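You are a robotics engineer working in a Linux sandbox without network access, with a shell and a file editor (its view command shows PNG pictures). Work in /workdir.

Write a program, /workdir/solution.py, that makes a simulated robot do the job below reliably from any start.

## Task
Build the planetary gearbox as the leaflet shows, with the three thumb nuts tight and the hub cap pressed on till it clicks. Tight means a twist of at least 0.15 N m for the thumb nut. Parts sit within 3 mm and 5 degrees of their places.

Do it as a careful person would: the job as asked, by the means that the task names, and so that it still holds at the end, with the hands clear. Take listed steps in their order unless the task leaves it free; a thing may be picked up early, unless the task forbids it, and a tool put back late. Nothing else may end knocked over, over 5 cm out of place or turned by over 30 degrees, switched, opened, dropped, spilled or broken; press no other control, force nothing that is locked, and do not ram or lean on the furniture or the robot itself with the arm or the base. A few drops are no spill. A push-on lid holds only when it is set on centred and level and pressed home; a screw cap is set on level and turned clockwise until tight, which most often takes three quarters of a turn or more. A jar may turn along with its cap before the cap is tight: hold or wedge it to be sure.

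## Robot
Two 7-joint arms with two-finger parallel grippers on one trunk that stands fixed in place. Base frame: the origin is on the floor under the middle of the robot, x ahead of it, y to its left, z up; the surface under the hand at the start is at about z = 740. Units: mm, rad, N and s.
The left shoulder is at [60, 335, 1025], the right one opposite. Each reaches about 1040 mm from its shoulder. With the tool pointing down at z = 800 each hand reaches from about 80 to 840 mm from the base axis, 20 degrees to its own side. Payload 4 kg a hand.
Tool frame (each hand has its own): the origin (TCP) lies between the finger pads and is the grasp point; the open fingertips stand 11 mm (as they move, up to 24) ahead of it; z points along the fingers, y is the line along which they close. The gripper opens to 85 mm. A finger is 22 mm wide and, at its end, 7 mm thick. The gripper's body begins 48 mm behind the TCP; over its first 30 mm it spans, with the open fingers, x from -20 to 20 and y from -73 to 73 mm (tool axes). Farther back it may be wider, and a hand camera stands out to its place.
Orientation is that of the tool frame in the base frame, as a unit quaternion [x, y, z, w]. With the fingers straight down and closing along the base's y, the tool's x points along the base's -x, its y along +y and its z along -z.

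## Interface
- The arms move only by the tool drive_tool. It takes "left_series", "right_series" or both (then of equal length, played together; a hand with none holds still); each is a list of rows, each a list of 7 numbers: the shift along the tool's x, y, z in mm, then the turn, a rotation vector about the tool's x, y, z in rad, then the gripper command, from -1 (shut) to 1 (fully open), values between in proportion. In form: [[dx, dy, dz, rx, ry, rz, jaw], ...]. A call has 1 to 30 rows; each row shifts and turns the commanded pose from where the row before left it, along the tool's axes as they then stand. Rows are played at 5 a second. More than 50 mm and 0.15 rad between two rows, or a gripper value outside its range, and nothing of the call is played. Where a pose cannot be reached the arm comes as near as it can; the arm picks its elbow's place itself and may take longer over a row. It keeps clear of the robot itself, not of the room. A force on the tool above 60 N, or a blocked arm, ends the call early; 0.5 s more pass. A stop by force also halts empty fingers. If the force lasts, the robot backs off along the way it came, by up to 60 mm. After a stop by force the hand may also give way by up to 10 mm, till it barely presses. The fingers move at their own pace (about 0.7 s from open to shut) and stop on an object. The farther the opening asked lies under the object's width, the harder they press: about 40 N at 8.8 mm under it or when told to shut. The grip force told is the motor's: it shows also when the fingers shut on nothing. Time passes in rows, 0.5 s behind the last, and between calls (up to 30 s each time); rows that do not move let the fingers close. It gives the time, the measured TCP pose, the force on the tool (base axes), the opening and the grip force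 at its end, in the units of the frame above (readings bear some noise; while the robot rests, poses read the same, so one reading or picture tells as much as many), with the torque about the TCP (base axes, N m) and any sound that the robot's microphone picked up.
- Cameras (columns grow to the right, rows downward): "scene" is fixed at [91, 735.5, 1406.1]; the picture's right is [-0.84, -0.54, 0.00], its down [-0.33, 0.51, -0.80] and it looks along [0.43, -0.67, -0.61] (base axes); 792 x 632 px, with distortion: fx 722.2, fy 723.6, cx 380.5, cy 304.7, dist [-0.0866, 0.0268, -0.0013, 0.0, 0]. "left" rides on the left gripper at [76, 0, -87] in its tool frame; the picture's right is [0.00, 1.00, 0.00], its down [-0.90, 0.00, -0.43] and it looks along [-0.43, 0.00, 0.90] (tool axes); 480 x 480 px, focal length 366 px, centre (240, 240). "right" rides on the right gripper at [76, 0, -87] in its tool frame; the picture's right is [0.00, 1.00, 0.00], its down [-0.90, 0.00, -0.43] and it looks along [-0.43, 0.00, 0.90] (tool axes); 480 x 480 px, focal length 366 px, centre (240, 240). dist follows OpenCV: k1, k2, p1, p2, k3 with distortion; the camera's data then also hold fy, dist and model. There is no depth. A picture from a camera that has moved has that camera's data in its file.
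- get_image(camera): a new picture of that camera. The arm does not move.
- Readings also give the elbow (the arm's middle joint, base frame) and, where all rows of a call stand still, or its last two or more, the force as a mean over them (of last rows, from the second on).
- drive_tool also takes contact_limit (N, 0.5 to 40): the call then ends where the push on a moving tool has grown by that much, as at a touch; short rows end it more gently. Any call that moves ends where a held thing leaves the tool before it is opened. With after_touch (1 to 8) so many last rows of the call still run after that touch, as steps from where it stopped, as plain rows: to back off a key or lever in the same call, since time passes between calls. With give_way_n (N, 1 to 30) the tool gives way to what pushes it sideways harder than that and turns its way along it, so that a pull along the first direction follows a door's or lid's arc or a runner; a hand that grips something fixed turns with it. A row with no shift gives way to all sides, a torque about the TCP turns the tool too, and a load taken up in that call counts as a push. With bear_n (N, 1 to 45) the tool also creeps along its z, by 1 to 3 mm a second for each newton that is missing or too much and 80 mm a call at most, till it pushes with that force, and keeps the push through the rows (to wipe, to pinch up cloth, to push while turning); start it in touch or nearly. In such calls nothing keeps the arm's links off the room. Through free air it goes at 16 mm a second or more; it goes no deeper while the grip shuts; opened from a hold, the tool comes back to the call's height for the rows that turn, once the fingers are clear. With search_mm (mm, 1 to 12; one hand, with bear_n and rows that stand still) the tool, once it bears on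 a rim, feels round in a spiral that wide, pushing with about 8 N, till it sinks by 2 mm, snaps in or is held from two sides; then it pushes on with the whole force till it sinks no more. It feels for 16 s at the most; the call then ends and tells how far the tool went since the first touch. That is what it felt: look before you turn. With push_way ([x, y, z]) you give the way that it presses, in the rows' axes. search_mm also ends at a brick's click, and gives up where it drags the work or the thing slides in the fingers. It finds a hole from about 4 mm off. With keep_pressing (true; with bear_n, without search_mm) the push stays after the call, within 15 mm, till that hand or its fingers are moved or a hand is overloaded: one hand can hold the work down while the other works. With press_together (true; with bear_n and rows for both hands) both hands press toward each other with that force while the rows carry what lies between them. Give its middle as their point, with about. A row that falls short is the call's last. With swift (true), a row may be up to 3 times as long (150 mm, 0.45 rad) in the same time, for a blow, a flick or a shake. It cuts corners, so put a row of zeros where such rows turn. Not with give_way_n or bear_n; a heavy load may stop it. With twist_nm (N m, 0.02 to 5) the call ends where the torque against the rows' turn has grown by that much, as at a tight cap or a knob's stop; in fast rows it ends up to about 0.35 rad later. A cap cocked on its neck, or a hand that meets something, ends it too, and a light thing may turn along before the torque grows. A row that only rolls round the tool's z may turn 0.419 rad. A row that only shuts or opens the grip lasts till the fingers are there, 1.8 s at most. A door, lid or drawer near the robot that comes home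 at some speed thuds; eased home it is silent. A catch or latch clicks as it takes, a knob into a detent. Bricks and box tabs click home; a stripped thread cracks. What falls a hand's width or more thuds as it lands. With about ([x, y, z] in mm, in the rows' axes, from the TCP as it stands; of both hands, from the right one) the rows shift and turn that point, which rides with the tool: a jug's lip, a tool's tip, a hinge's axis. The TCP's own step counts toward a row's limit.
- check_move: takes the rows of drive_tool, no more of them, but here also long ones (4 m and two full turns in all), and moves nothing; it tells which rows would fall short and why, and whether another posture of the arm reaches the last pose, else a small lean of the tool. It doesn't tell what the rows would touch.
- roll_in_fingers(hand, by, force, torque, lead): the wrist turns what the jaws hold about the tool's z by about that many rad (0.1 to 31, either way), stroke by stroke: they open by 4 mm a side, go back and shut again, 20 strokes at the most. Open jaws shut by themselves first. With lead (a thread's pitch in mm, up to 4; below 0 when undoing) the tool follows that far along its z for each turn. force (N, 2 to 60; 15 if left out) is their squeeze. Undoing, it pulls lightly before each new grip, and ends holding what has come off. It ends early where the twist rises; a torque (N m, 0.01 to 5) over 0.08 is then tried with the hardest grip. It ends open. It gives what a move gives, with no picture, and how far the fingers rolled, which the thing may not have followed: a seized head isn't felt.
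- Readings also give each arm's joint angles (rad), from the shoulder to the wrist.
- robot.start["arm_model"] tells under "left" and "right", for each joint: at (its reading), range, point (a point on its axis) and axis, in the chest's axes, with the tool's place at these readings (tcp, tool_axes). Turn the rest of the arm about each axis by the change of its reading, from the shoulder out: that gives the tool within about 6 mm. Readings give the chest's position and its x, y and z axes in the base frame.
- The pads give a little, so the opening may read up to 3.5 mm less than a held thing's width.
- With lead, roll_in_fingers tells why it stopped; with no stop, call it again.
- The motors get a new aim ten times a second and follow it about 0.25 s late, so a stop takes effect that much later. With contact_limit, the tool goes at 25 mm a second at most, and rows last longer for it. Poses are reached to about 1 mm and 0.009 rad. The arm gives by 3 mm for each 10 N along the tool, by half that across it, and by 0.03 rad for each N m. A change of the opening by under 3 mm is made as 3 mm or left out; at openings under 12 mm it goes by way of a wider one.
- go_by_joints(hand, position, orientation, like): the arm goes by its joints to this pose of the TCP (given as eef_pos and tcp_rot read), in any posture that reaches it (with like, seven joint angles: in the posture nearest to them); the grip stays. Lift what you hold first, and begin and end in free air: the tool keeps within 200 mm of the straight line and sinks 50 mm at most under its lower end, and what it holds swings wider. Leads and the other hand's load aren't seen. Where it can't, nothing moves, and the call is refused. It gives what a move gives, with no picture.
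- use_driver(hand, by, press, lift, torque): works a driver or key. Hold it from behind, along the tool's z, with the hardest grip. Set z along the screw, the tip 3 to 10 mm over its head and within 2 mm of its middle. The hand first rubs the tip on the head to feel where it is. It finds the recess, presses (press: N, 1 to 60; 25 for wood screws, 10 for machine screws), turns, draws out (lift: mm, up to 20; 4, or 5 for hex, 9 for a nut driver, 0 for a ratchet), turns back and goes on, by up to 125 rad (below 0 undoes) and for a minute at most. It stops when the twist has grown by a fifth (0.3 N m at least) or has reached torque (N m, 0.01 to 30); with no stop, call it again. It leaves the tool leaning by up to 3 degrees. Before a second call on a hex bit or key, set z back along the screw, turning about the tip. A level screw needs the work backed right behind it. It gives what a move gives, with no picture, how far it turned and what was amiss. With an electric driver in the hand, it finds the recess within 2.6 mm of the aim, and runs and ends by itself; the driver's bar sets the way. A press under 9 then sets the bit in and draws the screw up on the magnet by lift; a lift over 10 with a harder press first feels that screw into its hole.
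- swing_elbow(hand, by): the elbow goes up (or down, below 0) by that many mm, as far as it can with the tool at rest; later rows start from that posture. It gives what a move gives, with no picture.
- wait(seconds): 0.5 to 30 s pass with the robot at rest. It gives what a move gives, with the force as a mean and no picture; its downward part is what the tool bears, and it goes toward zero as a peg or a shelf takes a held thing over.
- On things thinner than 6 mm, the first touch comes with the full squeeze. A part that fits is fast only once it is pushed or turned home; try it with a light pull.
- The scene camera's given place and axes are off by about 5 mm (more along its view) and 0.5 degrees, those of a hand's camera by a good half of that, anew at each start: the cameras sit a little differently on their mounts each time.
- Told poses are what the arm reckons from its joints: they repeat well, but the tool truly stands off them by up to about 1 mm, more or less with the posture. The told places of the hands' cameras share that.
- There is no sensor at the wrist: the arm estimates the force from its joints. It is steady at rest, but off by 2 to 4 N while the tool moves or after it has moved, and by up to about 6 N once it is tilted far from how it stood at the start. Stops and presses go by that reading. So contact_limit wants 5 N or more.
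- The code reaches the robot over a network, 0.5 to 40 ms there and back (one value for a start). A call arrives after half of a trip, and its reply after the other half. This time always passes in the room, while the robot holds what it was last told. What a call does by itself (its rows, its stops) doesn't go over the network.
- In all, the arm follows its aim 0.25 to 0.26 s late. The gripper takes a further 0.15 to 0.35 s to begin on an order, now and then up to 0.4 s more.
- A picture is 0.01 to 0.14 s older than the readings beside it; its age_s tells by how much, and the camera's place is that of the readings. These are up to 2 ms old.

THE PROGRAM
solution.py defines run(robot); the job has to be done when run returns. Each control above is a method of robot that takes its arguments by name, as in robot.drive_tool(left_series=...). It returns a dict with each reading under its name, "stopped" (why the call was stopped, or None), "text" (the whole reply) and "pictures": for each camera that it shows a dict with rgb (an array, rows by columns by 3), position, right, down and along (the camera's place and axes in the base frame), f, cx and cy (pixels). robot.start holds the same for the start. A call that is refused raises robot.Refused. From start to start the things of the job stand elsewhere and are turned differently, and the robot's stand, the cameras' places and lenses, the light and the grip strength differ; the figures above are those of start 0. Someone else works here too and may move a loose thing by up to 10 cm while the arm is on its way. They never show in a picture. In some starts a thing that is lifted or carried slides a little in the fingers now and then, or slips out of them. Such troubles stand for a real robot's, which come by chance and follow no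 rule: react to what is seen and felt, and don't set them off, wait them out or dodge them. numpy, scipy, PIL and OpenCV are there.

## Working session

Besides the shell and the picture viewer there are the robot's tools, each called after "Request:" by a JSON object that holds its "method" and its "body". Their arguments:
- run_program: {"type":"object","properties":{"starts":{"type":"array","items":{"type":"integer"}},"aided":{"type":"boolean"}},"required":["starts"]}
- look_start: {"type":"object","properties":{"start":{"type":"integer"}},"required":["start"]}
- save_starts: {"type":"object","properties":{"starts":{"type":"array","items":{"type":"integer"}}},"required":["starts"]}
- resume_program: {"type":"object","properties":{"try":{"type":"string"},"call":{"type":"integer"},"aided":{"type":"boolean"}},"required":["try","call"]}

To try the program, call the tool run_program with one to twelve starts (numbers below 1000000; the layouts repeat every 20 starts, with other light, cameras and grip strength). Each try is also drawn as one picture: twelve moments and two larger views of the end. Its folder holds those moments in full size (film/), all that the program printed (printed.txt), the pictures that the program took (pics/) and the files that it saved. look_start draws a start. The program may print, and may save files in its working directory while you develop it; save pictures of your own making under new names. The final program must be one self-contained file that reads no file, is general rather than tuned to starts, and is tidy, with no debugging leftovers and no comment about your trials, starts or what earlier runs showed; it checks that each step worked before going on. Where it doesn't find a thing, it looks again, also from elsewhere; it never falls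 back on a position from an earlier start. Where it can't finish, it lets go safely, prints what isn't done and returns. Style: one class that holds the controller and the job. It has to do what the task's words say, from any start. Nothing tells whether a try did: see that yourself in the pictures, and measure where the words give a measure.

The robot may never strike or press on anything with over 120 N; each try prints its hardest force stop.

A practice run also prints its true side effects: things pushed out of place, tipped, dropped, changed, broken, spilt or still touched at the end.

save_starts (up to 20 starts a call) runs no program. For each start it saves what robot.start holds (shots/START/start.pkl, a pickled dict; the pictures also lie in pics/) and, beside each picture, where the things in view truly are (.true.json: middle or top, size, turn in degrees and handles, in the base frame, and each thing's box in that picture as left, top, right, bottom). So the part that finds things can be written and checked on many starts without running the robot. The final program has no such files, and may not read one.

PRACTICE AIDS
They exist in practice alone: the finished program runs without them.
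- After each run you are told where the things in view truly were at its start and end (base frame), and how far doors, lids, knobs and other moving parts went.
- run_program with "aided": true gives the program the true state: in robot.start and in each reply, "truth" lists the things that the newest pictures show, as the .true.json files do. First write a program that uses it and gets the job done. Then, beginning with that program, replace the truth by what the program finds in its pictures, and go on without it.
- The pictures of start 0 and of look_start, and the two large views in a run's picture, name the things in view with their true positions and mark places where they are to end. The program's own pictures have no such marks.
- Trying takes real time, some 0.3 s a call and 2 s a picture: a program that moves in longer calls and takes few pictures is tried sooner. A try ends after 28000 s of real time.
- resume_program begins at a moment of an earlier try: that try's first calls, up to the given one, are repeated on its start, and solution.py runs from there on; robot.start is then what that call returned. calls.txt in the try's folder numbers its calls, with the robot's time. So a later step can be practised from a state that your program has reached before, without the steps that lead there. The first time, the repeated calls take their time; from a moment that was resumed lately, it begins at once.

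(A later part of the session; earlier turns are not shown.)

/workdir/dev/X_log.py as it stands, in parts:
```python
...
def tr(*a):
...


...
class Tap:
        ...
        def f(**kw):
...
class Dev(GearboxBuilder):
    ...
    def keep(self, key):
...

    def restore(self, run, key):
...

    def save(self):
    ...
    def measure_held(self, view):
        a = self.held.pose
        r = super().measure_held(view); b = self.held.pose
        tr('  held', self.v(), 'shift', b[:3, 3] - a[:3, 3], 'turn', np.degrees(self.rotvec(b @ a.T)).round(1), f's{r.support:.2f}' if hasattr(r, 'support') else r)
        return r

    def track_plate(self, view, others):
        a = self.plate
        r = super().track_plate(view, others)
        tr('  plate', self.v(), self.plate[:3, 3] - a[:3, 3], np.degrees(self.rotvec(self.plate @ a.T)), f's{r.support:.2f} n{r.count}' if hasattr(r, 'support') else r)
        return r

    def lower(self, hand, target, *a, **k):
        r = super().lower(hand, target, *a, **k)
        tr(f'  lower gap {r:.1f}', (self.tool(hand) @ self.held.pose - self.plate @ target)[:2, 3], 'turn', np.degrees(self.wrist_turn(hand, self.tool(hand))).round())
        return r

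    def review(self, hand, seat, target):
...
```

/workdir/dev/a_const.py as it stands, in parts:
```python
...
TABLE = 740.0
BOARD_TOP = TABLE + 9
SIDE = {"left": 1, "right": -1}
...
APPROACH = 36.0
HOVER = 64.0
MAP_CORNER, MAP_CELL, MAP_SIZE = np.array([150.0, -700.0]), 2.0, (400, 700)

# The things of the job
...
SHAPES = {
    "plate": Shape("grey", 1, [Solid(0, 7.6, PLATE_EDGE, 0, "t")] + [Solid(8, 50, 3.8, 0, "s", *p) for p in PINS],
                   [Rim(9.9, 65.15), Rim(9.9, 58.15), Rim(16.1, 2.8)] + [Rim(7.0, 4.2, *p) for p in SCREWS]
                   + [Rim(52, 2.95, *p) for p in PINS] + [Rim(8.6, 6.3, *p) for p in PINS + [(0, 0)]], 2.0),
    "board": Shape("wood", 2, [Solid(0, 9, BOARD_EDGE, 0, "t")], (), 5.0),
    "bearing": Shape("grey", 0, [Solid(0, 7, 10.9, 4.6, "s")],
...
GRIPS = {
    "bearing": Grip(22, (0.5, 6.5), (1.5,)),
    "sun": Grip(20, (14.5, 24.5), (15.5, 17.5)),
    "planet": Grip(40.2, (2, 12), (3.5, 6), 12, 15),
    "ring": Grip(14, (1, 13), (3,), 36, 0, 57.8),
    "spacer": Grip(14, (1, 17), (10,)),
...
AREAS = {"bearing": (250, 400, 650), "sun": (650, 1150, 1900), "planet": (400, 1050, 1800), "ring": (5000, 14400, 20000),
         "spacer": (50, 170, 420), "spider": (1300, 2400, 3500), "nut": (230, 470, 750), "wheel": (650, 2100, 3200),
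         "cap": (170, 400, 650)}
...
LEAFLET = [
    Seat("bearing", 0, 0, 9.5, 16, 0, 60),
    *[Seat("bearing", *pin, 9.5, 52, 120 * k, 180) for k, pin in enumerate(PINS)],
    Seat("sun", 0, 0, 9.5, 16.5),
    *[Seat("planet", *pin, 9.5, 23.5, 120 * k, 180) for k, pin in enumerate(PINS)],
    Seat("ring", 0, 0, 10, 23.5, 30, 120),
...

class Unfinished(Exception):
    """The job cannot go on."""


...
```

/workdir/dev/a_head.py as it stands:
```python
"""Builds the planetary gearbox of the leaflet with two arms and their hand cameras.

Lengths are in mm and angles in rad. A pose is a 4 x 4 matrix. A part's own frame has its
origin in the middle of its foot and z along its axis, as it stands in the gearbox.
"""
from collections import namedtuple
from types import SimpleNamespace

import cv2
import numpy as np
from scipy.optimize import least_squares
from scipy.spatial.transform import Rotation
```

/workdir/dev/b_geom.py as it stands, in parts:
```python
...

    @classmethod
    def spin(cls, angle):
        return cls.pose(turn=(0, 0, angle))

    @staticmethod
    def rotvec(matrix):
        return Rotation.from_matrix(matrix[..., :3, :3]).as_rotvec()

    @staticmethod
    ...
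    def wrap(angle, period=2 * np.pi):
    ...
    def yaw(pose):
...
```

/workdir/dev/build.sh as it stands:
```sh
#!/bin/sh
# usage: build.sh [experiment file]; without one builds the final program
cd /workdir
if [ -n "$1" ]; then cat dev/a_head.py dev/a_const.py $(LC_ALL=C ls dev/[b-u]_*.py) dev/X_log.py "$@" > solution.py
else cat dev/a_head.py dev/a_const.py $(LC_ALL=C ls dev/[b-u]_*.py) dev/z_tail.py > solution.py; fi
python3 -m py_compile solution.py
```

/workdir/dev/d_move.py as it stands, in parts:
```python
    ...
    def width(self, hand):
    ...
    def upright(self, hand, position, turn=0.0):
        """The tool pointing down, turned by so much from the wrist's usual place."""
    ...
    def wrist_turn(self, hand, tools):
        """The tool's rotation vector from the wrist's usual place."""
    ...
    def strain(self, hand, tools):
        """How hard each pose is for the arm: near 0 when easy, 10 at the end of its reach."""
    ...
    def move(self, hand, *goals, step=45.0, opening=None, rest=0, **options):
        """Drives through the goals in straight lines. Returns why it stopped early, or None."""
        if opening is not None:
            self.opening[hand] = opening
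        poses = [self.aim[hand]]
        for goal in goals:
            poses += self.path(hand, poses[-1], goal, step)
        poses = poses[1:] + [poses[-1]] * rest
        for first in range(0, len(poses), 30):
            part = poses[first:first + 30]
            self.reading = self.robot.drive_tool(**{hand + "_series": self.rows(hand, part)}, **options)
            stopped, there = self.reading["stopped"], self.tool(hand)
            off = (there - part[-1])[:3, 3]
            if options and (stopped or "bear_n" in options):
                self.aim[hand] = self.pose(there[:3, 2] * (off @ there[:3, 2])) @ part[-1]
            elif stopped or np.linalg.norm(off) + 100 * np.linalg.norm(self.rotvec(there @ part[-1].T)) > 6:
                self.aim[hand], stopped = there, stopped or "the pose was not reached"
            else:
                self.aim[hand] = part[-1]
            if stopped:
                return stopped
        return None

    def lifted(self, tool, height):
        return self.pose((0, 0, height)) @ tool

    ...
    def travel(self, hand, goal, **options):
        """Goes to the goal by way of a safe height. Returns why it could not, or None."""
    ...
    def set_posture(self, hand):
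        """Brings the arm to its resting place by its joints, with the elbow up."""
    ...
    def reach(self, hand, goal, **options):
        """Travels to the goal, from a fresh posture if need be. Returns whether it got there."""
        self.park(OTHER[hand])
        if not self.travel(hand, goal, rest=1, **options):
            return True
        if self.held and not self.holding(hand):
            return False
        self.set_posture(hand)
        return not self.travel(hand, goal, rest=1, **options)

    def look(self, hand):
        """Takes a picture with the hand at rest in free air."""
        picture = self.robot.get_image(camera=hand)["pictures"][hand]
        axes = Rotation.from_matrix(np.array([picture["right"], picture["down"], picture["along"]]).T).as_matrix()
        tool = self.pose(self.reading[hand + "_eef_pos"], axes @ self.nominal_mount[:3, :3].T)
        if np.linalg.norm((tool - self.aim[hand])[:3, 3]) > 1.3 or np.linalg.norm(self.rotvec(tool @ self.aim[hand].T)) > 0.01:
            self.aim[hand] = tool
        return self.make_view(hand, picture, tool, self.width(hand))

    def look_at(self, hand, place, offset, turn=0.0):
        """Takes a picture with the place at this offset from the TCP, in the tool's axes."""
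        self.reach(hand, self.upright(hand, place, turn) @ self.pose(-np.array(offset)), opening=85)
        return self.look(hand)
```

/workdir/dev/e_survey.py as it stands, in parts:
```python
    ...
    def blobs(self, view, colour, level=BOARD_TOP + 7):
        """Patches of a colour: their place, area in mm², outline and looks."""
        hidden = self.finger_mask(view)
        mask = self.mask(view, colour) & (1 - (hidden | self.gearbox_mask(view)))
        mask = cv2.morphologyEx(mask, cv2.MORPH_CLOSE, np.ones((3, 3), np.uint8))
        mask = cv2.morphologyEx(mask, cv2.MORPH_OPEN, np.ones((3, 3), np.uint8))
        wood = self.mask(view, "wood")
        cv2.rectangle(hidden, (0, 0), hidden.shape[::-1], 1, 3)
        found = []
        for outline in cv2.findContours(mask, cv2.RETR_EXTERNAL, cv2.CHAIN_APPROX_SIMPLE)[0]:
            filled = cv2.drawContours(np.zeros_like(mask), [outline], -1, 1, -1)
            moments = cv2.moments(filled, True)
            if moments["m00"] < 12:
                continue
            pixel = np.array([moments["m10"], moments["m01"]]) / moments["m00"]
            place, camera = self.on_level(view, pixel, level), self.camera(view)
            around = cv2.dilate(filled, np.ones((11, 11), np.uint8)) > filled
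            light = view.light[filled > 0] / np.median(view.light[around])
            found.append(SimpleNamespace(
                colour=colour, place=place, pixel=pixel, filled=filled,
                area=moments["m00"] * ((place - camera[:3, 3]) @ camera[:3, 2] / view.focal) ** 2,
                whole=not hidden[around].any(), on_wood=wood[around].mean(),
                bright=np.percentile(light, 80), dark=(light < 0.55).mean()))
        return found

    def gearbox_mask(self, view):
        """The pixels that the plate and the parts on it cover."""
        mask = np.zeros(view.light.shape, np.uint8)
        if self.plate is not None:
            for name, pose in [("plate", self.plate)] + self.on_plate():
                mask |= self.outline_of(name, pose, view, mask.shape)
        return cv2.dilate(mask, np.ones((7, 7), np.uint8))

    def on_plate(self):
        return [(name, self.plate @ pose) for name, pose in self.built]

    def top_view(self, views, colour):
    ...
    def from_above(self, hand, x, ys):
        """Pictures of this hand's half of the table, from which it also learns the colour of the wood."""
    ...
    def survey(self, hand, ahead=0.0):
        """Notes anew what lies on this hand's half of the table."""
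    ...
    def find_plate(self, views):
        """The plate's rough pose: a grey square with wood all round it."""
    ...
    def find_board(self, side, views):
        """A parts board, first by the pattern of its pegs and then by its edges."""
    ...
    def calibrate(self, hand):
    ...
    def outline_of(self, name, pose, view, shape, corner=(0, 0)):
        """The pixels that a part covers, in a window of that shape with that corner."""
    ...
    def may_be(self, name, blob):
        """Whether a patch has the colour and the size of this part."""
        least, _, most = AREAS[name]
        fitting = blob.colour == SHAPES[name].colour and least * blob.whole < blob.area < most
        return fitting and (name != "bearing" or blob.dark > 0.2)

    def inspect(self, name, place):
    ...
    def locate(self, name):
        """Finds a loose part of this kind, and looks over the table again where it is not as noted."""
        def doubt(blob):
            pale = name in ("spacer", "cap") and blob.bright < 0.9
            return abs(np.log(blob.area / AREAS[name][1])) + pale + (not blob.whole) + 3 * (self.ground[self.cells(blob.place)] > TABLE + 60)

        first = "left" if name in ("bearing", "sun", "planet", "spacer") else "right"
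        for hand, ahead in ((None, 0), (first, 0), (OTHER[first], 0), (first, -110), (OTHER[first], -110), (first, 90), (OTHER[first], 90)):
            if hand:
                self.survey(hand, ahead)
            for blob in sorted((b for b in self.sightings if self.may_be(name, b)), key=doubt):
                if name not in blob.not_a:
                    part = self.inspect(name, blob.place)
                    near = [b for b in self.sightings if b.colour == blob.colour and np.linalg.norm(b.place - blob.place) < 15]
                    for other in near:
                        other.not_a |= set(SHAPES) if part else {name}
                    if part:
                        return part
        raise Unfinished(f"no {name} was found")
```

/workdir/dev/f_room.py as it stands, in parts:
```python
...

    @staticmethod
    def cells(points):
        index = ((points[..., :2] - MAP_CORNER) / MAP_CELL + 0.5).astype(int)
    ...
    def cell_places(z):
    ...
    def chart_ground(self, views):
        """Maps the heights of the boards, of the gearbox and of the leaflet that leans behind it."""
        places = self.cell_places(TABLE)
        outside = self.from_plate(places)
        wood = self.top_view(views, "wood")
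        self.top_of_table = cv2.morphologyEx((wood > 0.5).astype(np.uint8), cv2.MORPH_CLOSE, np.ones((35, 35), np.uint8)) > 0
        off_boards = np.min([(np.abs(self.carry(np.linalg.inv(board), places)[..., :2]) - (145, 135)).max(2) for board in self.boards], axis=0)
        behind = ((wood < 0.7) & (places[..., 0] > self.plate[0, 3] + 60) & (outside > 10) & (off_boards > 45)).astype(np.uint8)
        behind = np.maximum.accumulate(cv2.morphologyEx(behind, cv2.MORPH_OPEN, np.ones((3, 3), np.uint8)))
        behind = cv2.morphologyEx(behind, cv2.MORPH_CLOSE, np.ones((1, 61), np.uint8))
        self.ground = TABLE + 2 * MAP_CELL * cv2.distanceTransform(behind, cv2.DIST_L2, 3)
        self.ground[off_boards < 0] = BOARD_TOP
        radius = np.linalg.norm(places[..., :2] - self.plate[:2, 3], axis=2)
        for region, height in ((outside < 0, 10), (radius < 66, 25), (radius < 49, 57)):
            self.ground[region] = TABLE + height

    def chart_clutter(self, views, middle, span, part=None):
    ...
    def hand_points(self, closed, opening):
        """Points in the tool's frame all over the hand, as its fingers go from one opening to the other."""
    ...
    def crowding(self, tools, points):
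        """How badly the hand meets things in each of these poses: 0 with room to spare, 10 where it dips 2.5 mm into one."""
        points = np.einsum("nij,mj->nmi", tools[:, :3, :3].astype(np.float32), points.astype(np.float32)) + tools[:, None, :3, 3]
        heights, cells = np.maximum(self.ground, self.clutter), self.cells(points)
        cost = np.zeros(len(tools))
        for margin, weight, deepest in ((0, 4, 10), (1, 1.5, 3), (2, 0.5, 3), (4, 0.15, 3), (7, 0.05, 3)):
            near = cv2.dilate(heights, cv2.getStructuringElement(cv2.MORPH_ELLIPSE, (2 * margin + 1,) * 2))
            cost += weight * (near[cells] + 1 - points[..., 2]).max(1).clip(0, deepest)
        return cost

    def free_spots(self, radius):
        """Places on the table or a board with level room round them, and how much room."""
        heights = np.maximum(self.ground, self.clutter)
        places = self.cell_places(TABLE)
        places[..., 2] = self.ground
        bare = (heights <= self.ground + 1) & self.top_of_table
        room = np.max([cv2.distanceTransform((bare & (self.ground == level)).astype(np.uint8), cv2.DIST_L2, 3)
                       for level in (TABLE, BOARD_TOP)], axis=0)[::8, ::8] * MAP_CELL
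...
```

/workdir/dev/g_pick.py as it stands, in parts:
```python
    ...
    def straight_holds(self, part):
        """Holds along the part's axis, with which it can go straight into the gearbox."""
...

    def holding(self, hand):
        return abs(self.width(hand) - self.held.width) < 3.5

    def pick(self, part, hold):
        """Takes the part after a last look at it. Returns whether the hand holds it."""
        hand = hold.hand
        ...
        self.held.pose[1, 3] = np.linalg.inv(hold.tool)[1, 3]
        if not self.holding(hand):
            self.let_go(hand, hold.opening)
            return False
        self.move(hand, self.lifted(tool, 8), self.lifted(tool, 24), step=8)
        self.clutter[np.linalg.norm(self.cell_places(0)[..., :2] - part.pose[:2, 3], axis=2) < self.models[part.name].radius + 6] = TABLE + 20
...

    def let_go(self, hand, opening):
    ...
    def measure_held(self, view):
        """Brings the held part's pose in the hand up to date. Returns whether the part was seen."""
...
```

```bash
cd /workdir
python3 - <<'EOF'
import re
def sub(f, a, b, n=1):
    s=open(f).read(); assert a in s, (f,a); open(f,'w').write(s.replace(a,b) if n==0 else s.replace(a,b,n))
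sub('dev/b_geom.py','''    @staticmethod
    def carry(''','''    @classmethod
    def apart(cls, a, b):
        """How far two poses lie apart, with a turn counted at a lever of 100 mm."""
        between = np.linalg.inv(a) @ b
        return np.linalg.norm(between[:3, 3]) + 100 * np.linalg.norm(cls.rotvec(between))

    @staticmethod
    def carry(''')
sub('dev/a_const.py','''class Unfinished(Exception):
    """The job cannot go on."""
''','''class Setback(Exception):
    """A step went wrong and can be tried anew."""


class Unfinished(Exception):
    """The job cannot go on."""
''')
sub('dev/d_move.py','''            elif stopped or np.linalg.norm(off) + 100 * np.linalg.norm(self.rotvec(there @ part[-1].T)) > 6:
                self.aim[hand], stopped = there, stopped or "the pose was not reached"
            else:
                self.aim[hand] = part[-1]
''','''            elif stopped or self.apart(there, part[-1]) > 7:
                self.aim[hand], stopped = there, stopped or "the pose was not reached"
            else:
                self.aim[hand] = part[-1]
            self.check_hold(hand)
''')
sub('dev/d_move.py','''        if np.linalg.norm((tool - self.aim[hand])[:3, 3]) > 1.3 or np.linalg.norm(self.rotvec(tool @ self.aim[hand].T)) > 0.01:
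            self.aim[hand] = tool
''','')
sub('dev/d_move.py','''    def lifted(self, tool, height):''','''    def steer(self, hand, goal, within=0.35, **options):
        """Drives to the goal in free air and takes out what the readings say is left."""
        stopped = self.move(hand, goal, rest=1, **options)
        for _ in range(3):
            off = np.linalg.inv(goal) @ self.tool(hand)
            if stopped or np.linalg.norm(off[:2, 3]) < within:
                break
            self.aim[hand] = self.aim[hand] @ self.pose(0.7 * off[:3, 3], 0.7 * self.rotvec(off))
            stopped = self.move(hand, goal, rest=1)
        return stopped

    def lifted(self, tool, height):''')
sub('dev/d_move.py','''        if not self.travel(hand, goal, rest=1, **options):
            return True
        if self.held and not self.holding(hand):
            return False
        self.set_posture(hand)
        return not self.travel(hand, goal, rest=1, **options)''','''        step = 30 if self.held else 45
        if not self.travel(hand, goal, step=step, rest=1, **options):
            return True
        self.set_posture(hand)
        return not self.travel(hand, goal, step=step, rest=1, **options)''')
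sub('dev/d_move.py','''        self.reach(hand, self.upright(hand, place, turn) @ self.pose(-np.array(offset)), opening=85)
''','''        tool = self.upright(hand, place, turn) @ self.pose(-np.array(offset))
        points = self.carry(tool, self.hand_points(0, 85))
        self.reach(hand, self.lifted(tool, max((self.ground[self.cells(points)] + 20 - points[:, 2]).max(), 0)), opening=85)
''')
sub('dev/X_log.py','self.rotvec(b @ a.T)','self.rotvec(b @ np.linalg.inv(a))')
sub('dev/X_log.py','self.rotvec(self.plate @ a.T)','self.rotvec(self.plate @ np.linalg.inv(a))')
sub('dev/e_survey.py','''(1 - (hidden | self.gearbox_mask(view)))''','''(1 - (hidden | self.gearbox_mask(view, colour)))''')
sub('dev/e_survey.py','''    def gearbox_mask(self, view):
        """The pixels that the plate and the parts on it cover."""
        mask = np.zeros(view.light.shape, np.uint8)
        if self.plate is not None:
            for name, pose in [("plate", self.plate)] + self.on_plate():
                mask |= self.outline_of(name, pose, view, mask.shape)
        return cv2.dilate(mask, np.ones((7, 7), np.uint8))

    def on_plate(self):
        return [(name, self.plate @ pose) for name, pose in self.built]
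''','''    def gearbox_mask(self, view, colour="grey"):
        """The pixels where the plate and the parts on it may show this colour."""
        mask = np.zeros(view.light.shape, np.uint8)
        for name, pose in self.gearbox():
            if colour in ("grey", SHAPES[name].colour):
                mask |= self.outline_of(name, pose, view, mask.shape)
        return cv2.dilate(mask, np.ones((7, 7), np.uint8))

    def gearbox(self):
        """The plate and the parts on it, with their poses."""
        return [] if self.plate is None else [(name, self.plate @ pose) for name, pose in [("plate", np.eye(4))] + self.built]
''')
sub('dev/e_survey.py','''        fitting = blob.colour == SHAPES[name].colour and least * blob.whole < blob.area < most
        return fitting and (name != "bearing" or blob.dark > 0.2)
''','''        return blob.colour == SHAPES[name].colour and least * blob.whole < blob.area < most
''')
sub('dev/e_survey.py','''            pale = name in ("spacer", "cap") and blob.bright < 0.9
            return abs(np.log(blob.area / AREAS[name][1])) + pale + (not blob.whole) + 3 * (self.ground[self.cells(blob.place)] > TABLE + 60)
''','''            unlike = {"spacer": blob.bright < 0.9, "cap": blob.bright < 0.9, "bearing": blob.dark < 0.1}.get(name, 0)
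            return abs(np.log(blob.area / AREAS[name][1])) + unlike + (not blob.whole) + 2 * (blob.hand != first)
''')
sub('dev/e_survey.py','''                if name not in blob.not_a:''','''                if name not in blob.not_a and self.ground[self.cells(blob.place)] < BOARD_TOP + 5:''')
sub('dev/f_room.py','''        radius = np.linalg.norm(places[..., :2] - self.plate[:2, 3], axis=2)
        for region, height in ((outside < 0, 10), (radius < 66, 25), (radius < 49, 57)):
            self.ground[region] = TABLE + height
''','''
    def heights(self):
        """The map of all that stands on the table."""
        heights = np.maximum(self.ground, self.clutter)
        for name, pose in self.gearbox():
            for solid in SHAPES[name].solids:
                rims = [np.c_[xy + (solid.x, solid.y), np.full(len(xy), solid.top)] for xy in map(self.polygon, (solid.outer, solid.inner))]
                cells = [np.transpose(self.cells(self.carry(pose, rim))[::-1]).astype(np.int32) for rim in rims]
                heights = np.maximum(heights, cv2.fillPoly(np.zeros_like(heights), cells, pose[2, 3] + solid.top))
        return heights
''')
sub('dev/f_room.py','heights, cells = np.maximum(self.ground, self.clutter), self.cells(points)','heights, cells = self.heights(), self.cells(points)')
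sub('dev/f_room.py','''        heights = np.maximum(self.ground, self.clutter)
        places = self.cell_places(TABLE)
        places[..., 2]''','''        heights = self.heights()
        places = self.cell_places(TABLE)
        places[..., 2]''')
sub('dev/g_pick.py','''    def holding(self, hand):
        return abs(self.width(hand) - self.held.width) < 3.5
''','''    def check_hold(self, hand):
        if self.held and self.held.hand == hand and abs(self.width(hand) - self.held.width) > 3.5:
            name, self.held = self.held.name, None
            raise Setback(f"the {name} is not in the fingers")
''')
sub('dev/g_pick.py','''        if not self.holding(hand):
            self.let_go(hand, hold.opening)
            return False
''','''        self.check_hold(hand)
''')
EOF
cat > dev/h_place.py <<'EOF'

    # ------------------------------------------------------------------ fitting parts

    def phase(self, seat):
        """How the part has to be turned on the plate to mesh with those that are there."""
        gears = [(np.arctan2(pose[1, 3], pose[0, 3]), self.yaw(pose)) for name, pose in self.built if name == "planet"]
        sun = next((self.yaw(pose) for name, pose in self.built if name == "sun"), 0.0)
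        if seat.name == "planet":
            return 2 * np.arctan2(seat.y, seat.x) - sun + np.pi / 12
        if seat.name == "ring":
            return np.angle(sum(np.exp(36j * (at + (turn - at) / 3 + np.pi / 36)) for at, turn in gears)) / 36
        return sun if seat.name == "wheel" else 0.0

    def placing(self, hand, seat, held):
        """The best of the poses in the plate's frame that seat the part, and its cost."""
        count = {"planet": 12, "ring": 36, "spider": 3, "wheel": 6}.get(seat.name, 36)
        phase = self.phase(seat)
        targets = np.array([self.pose((seat.x, seat.y, seat.z), (0, 0, phase + 2 * np.pi * k / count)) for k in range(count)])
        tools = targets @ np.linalg.inv(held)
        across = tools[:, :2, 3] if GRIPS[seat.name].middle else tools[:, :2, 1]
        askew = self.wrap(np.degrees(np.arctan2(across[:, 1], across[:, 0])) - seat.across, seat.period or 1)
        world = self.plate @ tools
        body = self.hand_points(20, 20)
        costs = (askew / 12) ** 2 + self.strain(hand, self.lifted(world, max(HOVER - seat.z, 10))) + self.crowding(world, body[body[:, 2] < -45])
        return targets[costs.argmin()], costs.min()

    def track_plate(self, view, others):
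        """Brings the plate's pose up to date as this view has it. Returns whether it was seen."""
        fit = self.fit("plate", self.plate, [view], (1.5, 1.5, 0.7, 0.002, 0.002, 0.01), (4, 3, 2, 1.5, 1, 1), self.gearbox()[1:] + others)
        if fit.support > 0.4:
            self.plate = fit.pose
        return fit

    def gap(self, hand, target):
        """How far the held part still stands above its seat."""
        return (self.tool(hand) @ self.held.pose - self.plate @ target)[2, 3]

    def over(self, target, z):
        """The tool's pose with the held part's foot at this height over the plate's underside."""
        return self.lifted(self.plate @ target @ np.linalg.inv(self.held.pose), z - target[2, 3])

    def sight(self, hand, seat, target):
        """Measures the held part and the plate in one picture. Returns the part's target."""
        view = self.look(hand)
        self.measure_held(view)
        self.track_plate(view, [(seat.name, view.tool @ self.held.pose)])
        if seat.name in ("bearing", "sun", "spacer", "nut", "cap"):
            target = target @ self.spin(self.yaw(np.linalg.inv(self.plate @ target) @ view.tool @ self.held.pose))
        return target

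    def lower(self, hand, seat, target):
        """Lowers the held part, slowly where it enters, till it touches. Returns how far above its seat that is."""
        slow = np.arange(seat.entry + 1, seat.entry - 5, -1.5)
        levels = np.r_[slow, seat.z + 3, seat.z + 1.5, seat.z, seat.z - 1.5, seat.z - 3]
        self.move(hand, *(self.over(target, z) for z in np.minimum.accumulate(levels)), step=4, contact_limit=9)
        return self.gap(hand, target)

    def review(self, hand, seat, target):
        """Looks at the gearbox. Returns the pose in which the new part sits."""
        tool = self.aim[hand].copy()
        tool[:3, 3] = self.carry(self.plate, (0, 0, seat.z + 105)) - 10 * tool[:3, 0]
        self.reach(hand, tool, opening=85)
        view = self.look(hand)
        self.track_plate(view, [(seat.name, self.plate @ target)])
        fits = [self.fit(seat.name, self.lifted(self.plate @ target, z), [view], (0.5, 0.5, 3, 0.03, 0.03, 0.1),
                         (3, 2, 1.5, 1, 1), self.gearbox()) for z in (0, 4, 8, 13)]
        best = max(fits, key=lambda fit: fit.support)
        self.built.append((seat.name, self.pose(target[:3, 3], (0, 0, self.yaw(np.linalg.inv(self.plate) @ best.pose)))))
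        for k, (name, pose) in enumerate(self.built[:-1]):
            if name in ("sun", "planet"):
                others = self.gearbox()
                _, at = others.pop(k + 1)
                fit = max((self.fit(name, at @ self.spin(a), [view], (0.3, 0.3, 0.3, 0.003, 0.003, 0.1), (3, 2, 1.5, 1), others)
                           for a in (0, -0.17, 0.17)), key=lambda f: f.support)
                self.built[k] = name, self.pose(pose[:3, 3], (0, 0, self.yaw(np.linalg.inv(self.plate) @ fit.pose)))
        return best

    def insert(self, hand, seat):
        target, _ = self.placing(hand, seat, self.held.pose)
        if not self.reach(hand, self.over(target, max(HOVER, seat.entry + 10))):
            raise Setback("the gearbox is out of reach")
        for nudge in NUDGES:
            target = self.sight(hand, seat, target)
            aim = self.pose(self.plate[:3, :3].T @ self.tool(hand)[:3, :3] @ (*nudge, 0)) @ target
            if self.gap(hand, target) + seat.z > HOVER - 3:
                self.move(hand, self.over(aim, max(HOVER - 6, seat.entry + 3)))
            self.steer(hand, self.over(aim, seat.entry + 3), step=5, contact_limit=9)
            if self.lower(hand, seat, aim) < 1.6:
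                break
            self.move(hand, self.lifted(self.aim[hand], seat.entry + 5 - seat.z - self.gap(hand, target)), step=5, rest=1)
        else:
            raise Unfinished(f"the {seat.name} does not go home")
        self.sight(hand, seat, target)
        self.let_go(hand, self.held.width + 8)
        if self.review(hand, seat, target).support < 0.35:
            raise Unfinished(f"the {seat.name} is not in its place")

    def install(self, seat):
        for _ in range(4):
            try:
                part = self.locate(seat.name)
                holds = self.straight_holds(part)[:40]
                hold = min(holds, key=lambda h: h.cost + self.placing(h.hand, seat, np.linalg.inv(h.tool))[1])
                if self.pick(part, hold):
                    return self.insert(hold.hand, seat)
            except Setback as setback:
                print(setback)
        raise Unfinished(f"a {seat.name} could not be fitted")

    def look_round(self):
        """Finds the plate, learns on it how each camera sits, and maps the table."""
        for hand in SIDE:
            self.set_posture(hand)
        views = self.from_above("right", 500, (0,)) + self.from_above("left", 500, (0,))
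        self.plate = self.find_plate(views).pose
        views = {hand: self.calibrate(hand) + self.survey(hand) for hand in SIDE}
        self.boards = [self.find_board(hand, views[hand][-4:]).pose for hand in SIDE]
        self.chart_ground(views["left"] + views["right"])
EOF
python3 - <<'EOF'
def sub(f, a, b, n=1):
    s=open(f).read(); assert a in s, (f,a); open(f,'w').write(s.replace(a,b,n))
sub('dev/a_const.py','HOVER = 64.0\n','HOVER = 64.0\nNUDGES = ((0, 0), (0, 0), (0.7, 0), (-0.7, 0), (0, 0.7), (0, -0.7), (1.4, 0), (-1.4, 0))\n')
sub('dev/X_log.py','''    def lower(self, hand, target, *a, **k):
        r = super().lower(hand, target, *a, **k)
        tr(f'  lower gap {r:.1f}', (self.tool(hand) @ self.held.pose - self.plate @ target)[:2, 3], 'turn', np.degrees(self.wrist_turn(hand, self.tool(hand))).round())
        return r
''','''    def off(self, hand, target):
        T = self.tool(hand)
        return (T[:3, :3].T @ (T @ self.held.pose - self.plate @ target)[:3, 3])[:2]

    def lower(self, hand, seat, target, *a, **k):
        o = self.off(hand, target)
        r = super().lower(hand, seat, target, *a, **k)
        tr(f'  lower gap {r:.1f}', o, self.off(hand, target), 'turn', np.degrees(self.wrist_turn(hand, self.tool(hand))).round())
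        return r

    def sight(self, hand, seat, target):
        r = super().sight(hand, seat, target)
        tr(f'  sight off', self.off(hand, r), f'gap {self.gap(hand, r):.1f}')
        return r
''')
EOF
cat > dev/E4.py <<'EOF'


def run(robot):
    g = Dev(robot)
    try:
        g.look_round()
        for seat in LEAFLET[:13]:
            g.install(seat)
        g.keep(len(g.built))
    except Unfinished as e:
        print(e)
    finally:
        g.save()
EOF
sh dev/build.sh dev/E4.py
```

```text
(no output)
```

Request:
{"method": "run_program", "body": {"starts": [6,12,7]}}

```text
start 6: the program ran to its end; ended at 425 s after 338 calls; force stops 0; side effects: none; picture: runs/013_start6/film.png
truly, at the start (base frame, mm): gearbox plate middle [522.0, -5.0, 766.0], turned -80.0 degrees; ball bearing middle [333.0, 344.0, 758.0], turned -92.0 degrees; ball bearing middle [331.0, 284.0, 758.0], turned -92.0 degrees; ball bearing middle [329.0, 224.0, 758.0], turned -92.0 degrees; ball bearing middle [327.0, 164.0, 758.0], turned -92.0 degrees; planet gear middle [547.0, 375.0, 756.0], turned 11.0 degrees; gear spacer middle [580.0, 293.0, 758.0], turned 11.0 degrees; planet gear middle [392.0, 259.0, 756.0], turned -163.0 degrees; gear spacer middle [447.0, 224.0, 758.0], turned 117.0 degrees; planet gear middle [380.0, -47.0, 747.0], turned 45.0 degrees; gear spacer middle [477.0, 121.0, 758.0], turned -6.0 degrees; sun gear middle [441.0, 344.0, 761.0], turned 112.0 degrees; ring gear middle [530.0, -202.0, 756.0], turned 152.0 degrees; spider plate middle [549.0, -357.0, 758.0], turned -70.0 degrees; hand wheel middle [331.0, -449.0, 763.0], turned 140.0 degrees; thumb nut middle [350.0, -180.0, 756.0], turned -90.0 degrees
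truly, at the end (base frame, mm): gearbox plate middle [522.0, -5.0, 766.0], turned -80.0 degrees; planet gear middle [558.0, 2.0, 757.0], turned -55.0 degrees; gear spacer middle [510.0, -39.0, 766.0], turned -8.0 degrees; planet gear middle [499.0, 22.0, 757.0], turned -114.0 degrees; gear spacer middle [499.0, 23.0, 766.0], turned 157.0 degrees; planet gear middle [510.0, -39.0, 757.0], turned 36.0 degrees; gear spacer middle [557.0, 1.0, 766.0], turned -86.0 degrees; sun gear middle [522.0, -5.0, 762.0], turned 59.0 degrees; ring gear middle [522.0, -5.0, 757.0], turned 104.0 degrees; spider plate middle [531.0, -3.0, 779.0], turned -80.0 degrees; thumb nut middle [350.0, -180.0, 756.0], turned -90.0 degrees; thumb nut middle [338.0, -256.0, 756.0], turned 87.0 degrees; thumb nut middle [396.0, -155.0, 756.0], turned -106.0 degrees; hub cap middle [292.0, -320.0, 748.0], turned 162.0 degrees; leaflet middle [811.0, -55.0, 873.0], turned -82.0 degrees; parts board middle [437.0, 250.0, 750.0], turned -92.0 degrees

start 12: the program ran to its end; ended at 427 s after 349 calls; force stops 0; side effects: none; picture: runs/013_start12/film.png
truly, at the start (base frame, mm): gearbox plate middle [528.0, -10.0, 766.0], turned -80.0 degrees; ball bearing middle [344.0, 325.0, 758.0], turned -87.0 degrees; ball bearing middle [346.0, 266.0, 758.0], turned -87.0 degrees; ball bearing middle [349.0, 206.0, 758.0], turned -87.0 degrees; ball bearing middle [352.0, 146.0, 758.0], turned -87.0 degrees; planet gear middle [420.0, 334.0, 756.0], turned 173.0 degrees; gear spacer middle [589.0, 263.0, 758.0], turned -119.0 degrees; planet gear middle [418.0, 239.0, 756.0], turned -76.0 degrees; gear spacer middle [482.0, 185.0, 758.0], turned 45.0 degrees; planet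 gear middle [421.0, 138.0, 756.0], turned -28.0 degrees; gear spacer middle [494.0, 131.0, 758.0], turned 85.0 degrees; sun gear middle [498.0, 272.0, 761.0], turned -80.0 degrees; ring gear middle [503.0, -183.0, 756.0], turned -88.0 degrees; spider plate middle [565.0, -343.0, 758.0], turned -73.0 degrees; hand wheel middle [404.0, -364.0, 772.0], turned -165.0 degrees; thumb nut middle [404.0, -166.0, 756.0], turned -77.0 degrees
truly, at the end (base frame, mm): gearbox plate middle [528.0, -10.0, 766.0], turned -80.0 degrees; planet gear middle [563.0, -4.0, 757.0], turned 95.0 degrees; gear spacer middle [563.0, -4.0, 766.0], turned 159.0 degrees; planet gear middle [505.0, 18.0, 757.0], turned -27.0 degrees; gear spacer middle [515.0, -43.0, 766.0], turned -9.0 degrees; planet gear middle [515.0, -43.0, 757.0], turned -27.0 degrees; gear spacer middle [505.0, 18.0, 766.0], turned 124.0 degrees; sun gear middle [528.0, -10.0, 762.0], turned -60.0 degrees; ring gear middle [528.0, -9.0, 757.0], turned -137.0 degrees; spider plate middle [536.0, -8.0, 779.0], turned -80.0 degrees; hand wheel middle [404.0, -364.0, 772.0], turned -165.0 degrees; thumb nut middle [404.0, -166.0, 756.0], turned -77.0 degrees; thumb nut middle [305.0, -142.0, 747.0], turned 117.0 degrees; thumb nut middle [370.0, -276.0, 756.0], turned -93.0 degrees; hub cap middle [288.0, -314.0, 748.0], turned -175.0 degrees; leaflet middle [788.0, -81.0, 873.0], turned -98.0 degrees

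start 7: the program ran to its end; ended at 506 s after 416 calls; force stops 0; side effects: none; picture: runs/013_start7/film.png
truly, at the start (base frame, mm): gearbox plate middle [486.0, 84.0, 766.0], turned -92.0 degrees; ball bearing middle [305.0, 440.0, 758.0], turned -90.0 degrees; ball bearing middle [305.0, 380.0, 758.0], turned -90.0 degrees; ball bearing middle [305.0, 320.0, 758.0], turned -90.0 degrees; ball bearing middle [305.0, 260.0, 758.0], turned -90.0 degrees; planet gear middle [278.0, 515.0, 747.0], turned 60.0 degrees; gear spacer middle [466.0, 508.0, 749.0], turned -134.0 degrees; planet gear middle [463.0, 224.0, 756.0], turned -1.0 degrees; gear spacer middle [271.0, 342.0, 758.0], turned -148.0 degrees; planet gear middle [328.0, 168.0, 747.0], turned 136.0 degrees; gear spacer middle [479.0, 351.0, 758.0], turned 92.0 degrees; sun gear middle [549.0, 507.0, 752.0], turned 34.0 degrees; ring gear middle [463.0, -90.0, 756.0], turned 83.0 degrees; spider plate middle [502.0, -256.0, 758.0], turned -71.0 degrees; hand wheel middle [391.0, -220.0, 772.0], turned 22.0 degrees; thumb nut middle [326.0, -86.0, 756.0], turned -50.0 degrees
truly, at the end (base frame, mm): gearbox plate middle [486.0, 84.0, 766.0], turned -92.0 degrees; ball bearing middle [467.0, 54.0, 753.0], turned -165.0 degrees; planet gear middle [467.0, 54.0, 757.0], turned 36.0 degrees; gear spacer middle [469.0, 116.0, 766.0], turned -105.0 degrees; planet gear middle [469.0, 116.0, 757.0], turned 6.0 degrees; gear spacer middle [271.0, 342.0, 758.0], turned -148.0 degrees; planet gear middle [522.0, 83.0, 757.0], turned -143.0 degrees; gear spacer middle [522.0, 83.0, 766.0], turned 121.0 degrees; sun gear middle [486.0, 84.0, 762.0], turned 33.0 degrees;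 ring gear middle [486.0, 85.0, 757.0], turned 25.0 degrees; spider plate middle [502.0, -256.0, 758.0], turned -71.0 degrees; hand wheel middle [391.0, -220.0, 772.0], turned 22.0 degrees; thumb nut middle [326.0, -86.0, 756.0], turned -50.0 degrees; thumb nut middle [278.0, -133.0, 756.0], turned -170.0 degrees; thumb nut middle [284.0, -177.0, 756.0], turned 29.0 degrees; hub cap middle [234.0, -316.0, 748.0], turned -10.0 degrees
a spacer could not be fitted
```

```bash
cd /workdir; grep -v "drive_tool\|inspect\|hold \|pick \|plate v" runs/013_start6/trace.txt | cut -c1-130; for r in 12 7; do grep -c "lower" runs/013_start$r/trace.txt;  grep "lower\|^[a-z]" runs/013_start$r/trace.txt | cut -c1-60 | paste -sd' ' | sed 's/  */ /g; s/turn \[[^]]*\]//g'; done
```

```text
== 0 call 42 t53
bearing
  held v21 shift [-0.03  0.05 -0.05] turn [-0.  -0.1  0.3] s0.62
  sight off [-0.68  0.42] gap 54.4
  lower gap 0.3 [0.23 0.09] [ 0.03 -0.2 ] turn [  0.   0. -20.]
  held v22 shift [-0.02  0.   -0.05] turn [-0.  -0.1 -0.3] s0.58
  sight off [-0.04 -0.09] gap 0.2
  review v23 [0.   0.22 0.59] r[-0.8  0.4  0. ] s0.66 []
== 1 call 63 t83
bearing
  held v27 shift [-0.07  0.11 -0.07] turn [ 0.  -0.2  0.7] s0.55
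  sight off [-1.83 -0.18] gap 53.4
  lower gap 0.1 [-0.35  0.32] [-0.41 -0.16] turn [  0.   0. -81.]
  held v28 shift [ 0.04  0.02 -0.02] turn [ 0.  -0.1  0.2] s0.39
  sight off [-0.58 -0.23] gap -0.0
  review v29 [0.15 0.08 0.4 ] r[-0.7  0.2  0.1] s0.47 []
== 2 call 84 t111
bearing
  held v33 shift [-0.22  0.03 -0.11] turn [ 0.  -0.3 -0.6] s0.75
  sight off [-0.19  0.22] gap 54.1
  lower gap -0.3 [ 0.83 -0.3 ] [0.22 0.26] turn [-1. -0. 39.]
  held v34 shift [ 0.1   0.05 -0.04] turn [ 0. -0. -1.] s0.53
  sight off [ 0.2  -0.03] gap 0.1
  review v35 [ 0.01 -0.01 -0.95] r[-0.6  0.   1. ] s0.55 []
== 3 call 106 t138
bearing
  held v39 shift [-0.16  0.18 -0.05] turn [ 0.  -0.1  0.1] s0.56
  sight off [ 0.82 -0.16] gap 53.6
  lower gap 39.7 [-0.06 -0.23] [ 0.29 -0.13] turn [ -0.  -0. -20.]
  held v40 shift [-0.03  0.02 -0.05] turn [ 0.  -0.1 -0. ] s0.55
  sight off [ 0.06 -0.17] gap 48.5
  lower gap 0.2 [ 0.08 -0.38] [ 0.21 -0.16] turn [  0.  -0. -20.]
  held v41 shift [ 0.07 -0.04 -0.03] turn [ 0.  -0.1  0.3] s0.43
  sight off [ 0.06 -0.01] gap 0.1
  review v42 [ 0.18 -0.38  1.32] r[ 0.5 -0.2  0.1] s0.63 []
== 4 call 129 t168
sun
  held v46 shift [0.06 0.15 0.12] turn [-0.  -0.1 -0.4] s0.45
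  sight off [ 1.23 -1.09] gap 54.8
  lower gap 0.8 [-0.3 -0.1] [ 0.25 -0.2 ] turn [-0.  0.  0.]
  held v47 shift [0.09 0.01 0.06] turn [-0.   0.1 -0. ] s0.41
  sight off [ 0.01 -0.15] gap 0.5
  review v48 [ 0.16  0.2  -0.22] r[-0.1  0.3 -0.5] s0.48 [19.7]
== 5 call 151 t196
planet
  held v52 shift [0.3  0.19 0.21] turn [0.  0.2 0.3] s0.50
  sight off [1.98 0.32] gap 53.6
  lower gap 0.7 [0.28 0.77] [0.32 0.39] turn [ -0.  -0. -69.]
  held v53 shift [-0.13 -0.04  0.1 ] turn [ 0.   0.1 -0.1] s0.37
  sight off [0.07 0.4 ] gap 0.9
  review v54 [-0.34  0.2   0.58] r[-0.4 -0.4 -0.2] s0.50 [19.6, 25.1]
== 6 call 173 t223
planet
  held v58 shift [ 0.06  0.06 -0.06] turn [-0.  -0.2  0.1] s0.47
  sight off [0.93 0.32] gap 55.3
  lower gap 0.3 [ 0.84 -0.03] [ 0.49 -0.31] turn [-1. -0. 51.]
  held v59 shift [ 0.09 -0.08 -0.08] turn [-0.   0.1 -0.2] s0.36
  sight off [ 0.67 -0.34] gap 0.4
  review v60 [ 0.24  0.   -0.41] r[ 1.  -0.1  0.1] s0.46 [20.0, 25.5, 25.5]
== 7 call 195 t249
planet
  held v64 shift [-0.21  0.14 -0.17] turn [-0.  -0.3  0.1] s0.53
  sight off [-0.9  -1.93] gap 54.1
  lower gap 4.8 [-0.47 -0.57] [-0.32 -0.11] turn [ 1.  0. -9.]
  held v65 shift [ 0.04  0.   -0.12] turn [-0.  -0.1 -0.1] s0.51
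  sight off [ 0.21 -0.23] gap 18.8
  lower gap -0.7 [ 0.21 -0.24] [-0.44 -0.19] turn [  0.   0. -10.]
  held v66 shift [-0.07  0.   -0.08] turn [-0.  -0.1  0. ] s0.43
  sight off [-0.46 -0.04] gap -0.3
  review v67 [0.02 0.01 0.13] r[-0.1 -0.3  0.3] s0.57 [20.1, 25.4, 25.4, 25.4]
== 8 call 224 t283
ring
  held v71 shift [-0.2   0.12  0.17] turn [ 0.1 -0.2  0.2] s0.47
  sight off [-1.12 -0.19] gap 53.1
  lower gap -0.5 [-0.26 -0.03] [-0.09 -0.19] turn [  0.   0. -46.]
  held v72 shift [ 0.48 -0.03 -0.  ] turn [0.  0.3 0.3] s0.42
  sight off [ 0.57 -0.21] gap -0.4
  review v73 [-0.17  0.28  0.69] r[ 0.1 -0.1  0. ] s0.57 [20.0, 24.5, 26.2, 25.6]
== 9 call 246 t308
spacer
  held v77 shift [-0.4   0.11 -0.02] turn [-0.1  0.1 -0.1] s0.42
  sight off [-0.51  1.01] gap 47.9
  lower gap -1.0 [-0.47 -0.36] [-0.5  -0.35] turn [  0.  -1. -80.]
  held v78 shift [-0.22 -0.22 -0.03] turn [ 0.   0.1 -0.1] s0.22
  sight off [-0.91 -0.54] gap -1.0
  review v79 [-0.11 -0.14 -0.6 ] r[ 0.9 -0.2  0. ] s0.60 [20.1, 24.6, 26.2, 25.5]
== 10 call 267 t336
spacer
  held v83 shift [-1.02  0.18 -0.05] turn [-0.  -0.  -0.1] s0.59
  sight off [0.74 1.01] gap 47.6
  lower gap 32.9 [ 0.37 -1.07] [ 0.13 -0.32] turn [-0. -0. 40.]
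  held v84 shift [ 0.47 -0.07  0.03] turn [-0.  -0.1 -0.1] s0.55
  sight off [ 0.76 -0.65] gap 40.4
  lower gap -1.0 [-0.01 -0.49] [-0.28  0.13] turn [-0. -0. 41.]
  held v85 shift [0.07 0.04 0.01] turn [ 0.  0. -0.] s0.35
  sight off [-0.08 -0.18] gap -0.9
  review v86 [ 0.16 -0.05 -0.39] r[ 0.5 -0.  -0. ] s0.48 [19.8, 24.4, 26.5, 25.6]
== 11 call 294 t368
spacer
  held v90 shift [-1.12 -0.24 -0.09] turn [0.1 0.3 0.2] s0.35
  sight off [-1.28 -0.33] gap 47.3
  lower gap -1.9 [0.09 0.67] [-0.83  0.07] turn [  0.  -0. -19.]
  held v91 shift [-0.23  0.15 -0.02] turn [0.  0.1 0.1] s0.29
  sight off [-0.97  0.03] gap -1.9
  review v92 [-0.25 -0.61  1.13] r[ 1.1 -0.5  0.1] s0.62 [19.2, 24.7, 25.9, 25.9]
== 12 call 316 t395
spider
  held v96 shift [ 0.02  0.53 -0.23] turn [ 0.2 -0.5 -0.2] s0.42
  sight off [0.34 0.16] gap 30.6
  lower gap 0.2 [ 0.19 -0.41] [0.24 0.44] turn [ 1. -0.  9.]
  held v97 shift [ 0.    0.05 -0.21] turn [ 0.2 -0.3  0.1] s0.39
  sight off [0.25 0.32] gap 0.3
  review v98 [0.37 0.03 1.74] r[-1.1  2.5 -0. ] s0.46 [19.9, 24.6, 26.4, 25.4]
== 13 call 338 t425
19
bearing lower gap -0.0 [-0.06 -0.4 ] [-0.38 -0.16]  [0.07 0.23]  [-0.28 -0.08]  [-0.09 -0.04]  [0.27 0.2 ]  [ 0.21 -0.36]  [0.48 0.01]  [-0.09 -0.29]  [-0.25 -0.41]  [-0.82 0.04]  [-0.18 -0.27]  [ 0.29 -0.18]  [-0.35 -0.32]  [-0.18 0.03]  [-0. -0.75]  [-0.56 -0.49]  [-1.49 -0.02]  [ 0.18 -0.25]  [-0. 0.04] turn [-0. 1. 11
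11
bearing lower gap 0.6 [-0.41 0.35] [0.05 0.26]  bearing lower gap 0.2 [-0.19 0.05] [-0.08 0.14]  [ 0.38 -0.15]  [ 0.42 -0.3 ]  [ 0.27 -0.28]  [-0.61 0.39]  [ 0.18 -0.22]  [-0.27 -0.25]  [0.08 0.22]  [-0.33 0.35]  [0.5 0.27]  spacer
```

View /workdir/runs/013_start6/film.png

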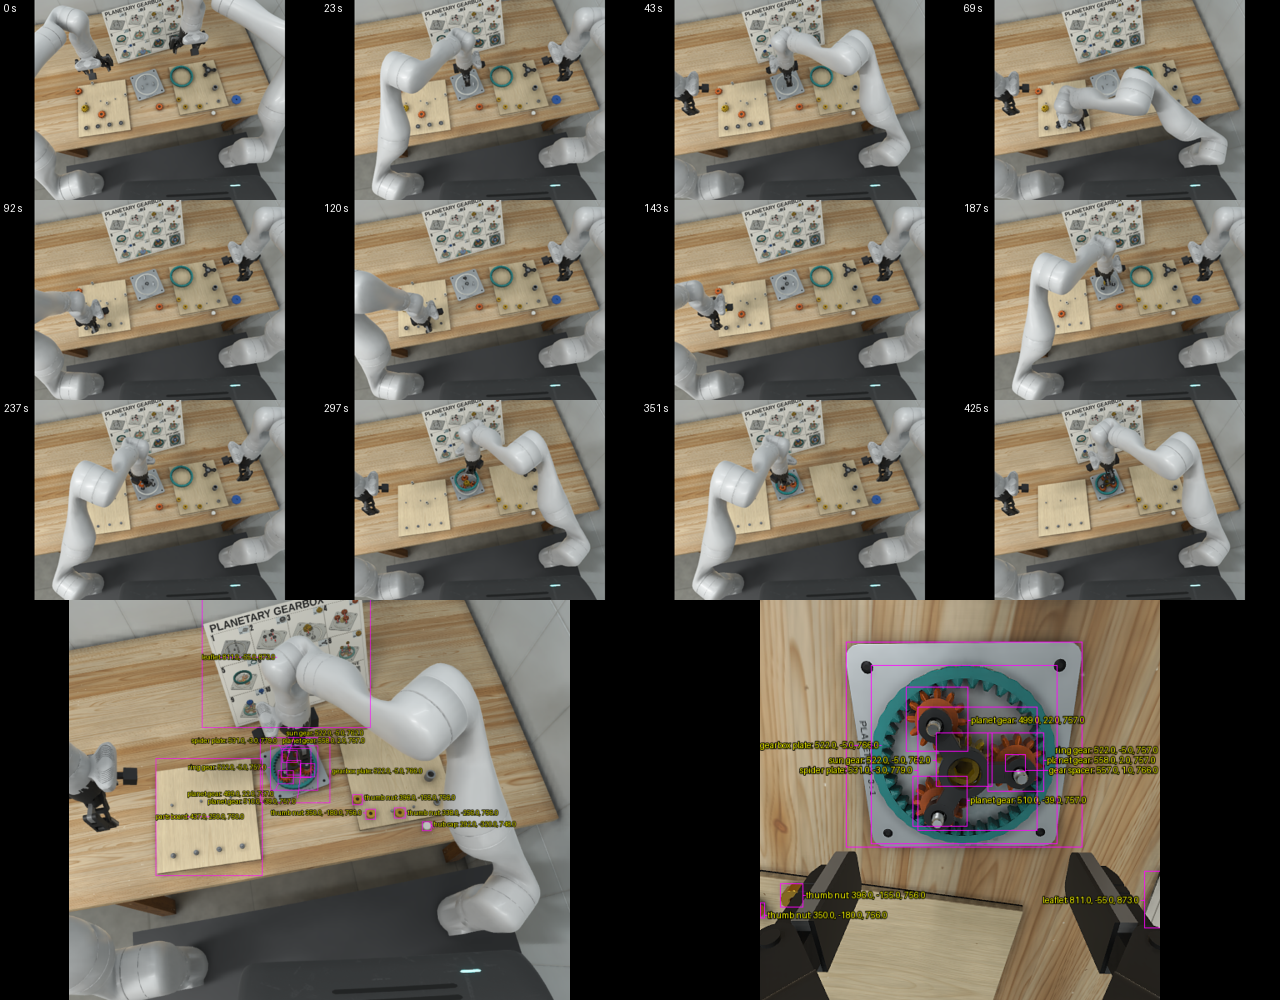

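```bash
cd /workdir && cat > dev/E7.py <<'EOF'


def say(g, hand):
    r = g.reading
    txt = r['text']
    i = txt.find('t:')
    tr('TEXT', ' | '.join(l for l in txt.split('\n') if not l.startswith(('left_', 'right_', 'chest')))[:700], 'z', r[hand + '_eef_pos'], 'T', r[hand + '_ft_torque'], 'F', r[hand + '_force'], 'turn', np.degrees(g.wrist_turn(hand, g.tool(hand))).round())


def run(robot):
    g = Dev(robot)
    try:
        g.restore('013_start12', 13)
        seat = LEAFLET[13]
        part = g.locate(seat.name)
        holds = g.straight_holds(part)[:40]
        hold = min(holds, key=lambda h: h.cost + g.placing(h.hand, seat, np.linalg.inv(h.tool))[1])
        hand = hold.hand
        g.pick(part, hold)
        target, _ = g.placing(hand, seat, g.held.pose)
        g.reach(hand, g.over(target, HOVER))
        target = g.sight(hand, seat, target)
        g.steer(hand, g.over(target, seat.entry + 3), step=5, contact_limit=9)
        g.lower(hand, seat, target)
        g.sight(hand, seat, target)
        g.keep('on')
        for k in range(3):
            g.reading = g.robot.roll_in_fingers(hand=hand, by=31, lead=1.25, force=15, torque=0.25)
            say(g, hand)
            g.aim[hand] = g.tool(hand); g.held = None
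            v = g.look(hand); g.track_plate(v, [])
            g.keep(f'roll{k}')
            if 'tight' in g.reading['text'] or g.reading['stopped']: break
    finally:
        g.save()
EOF
sh dev/build.sh dev/E7.py
```

```text
(no output)
```

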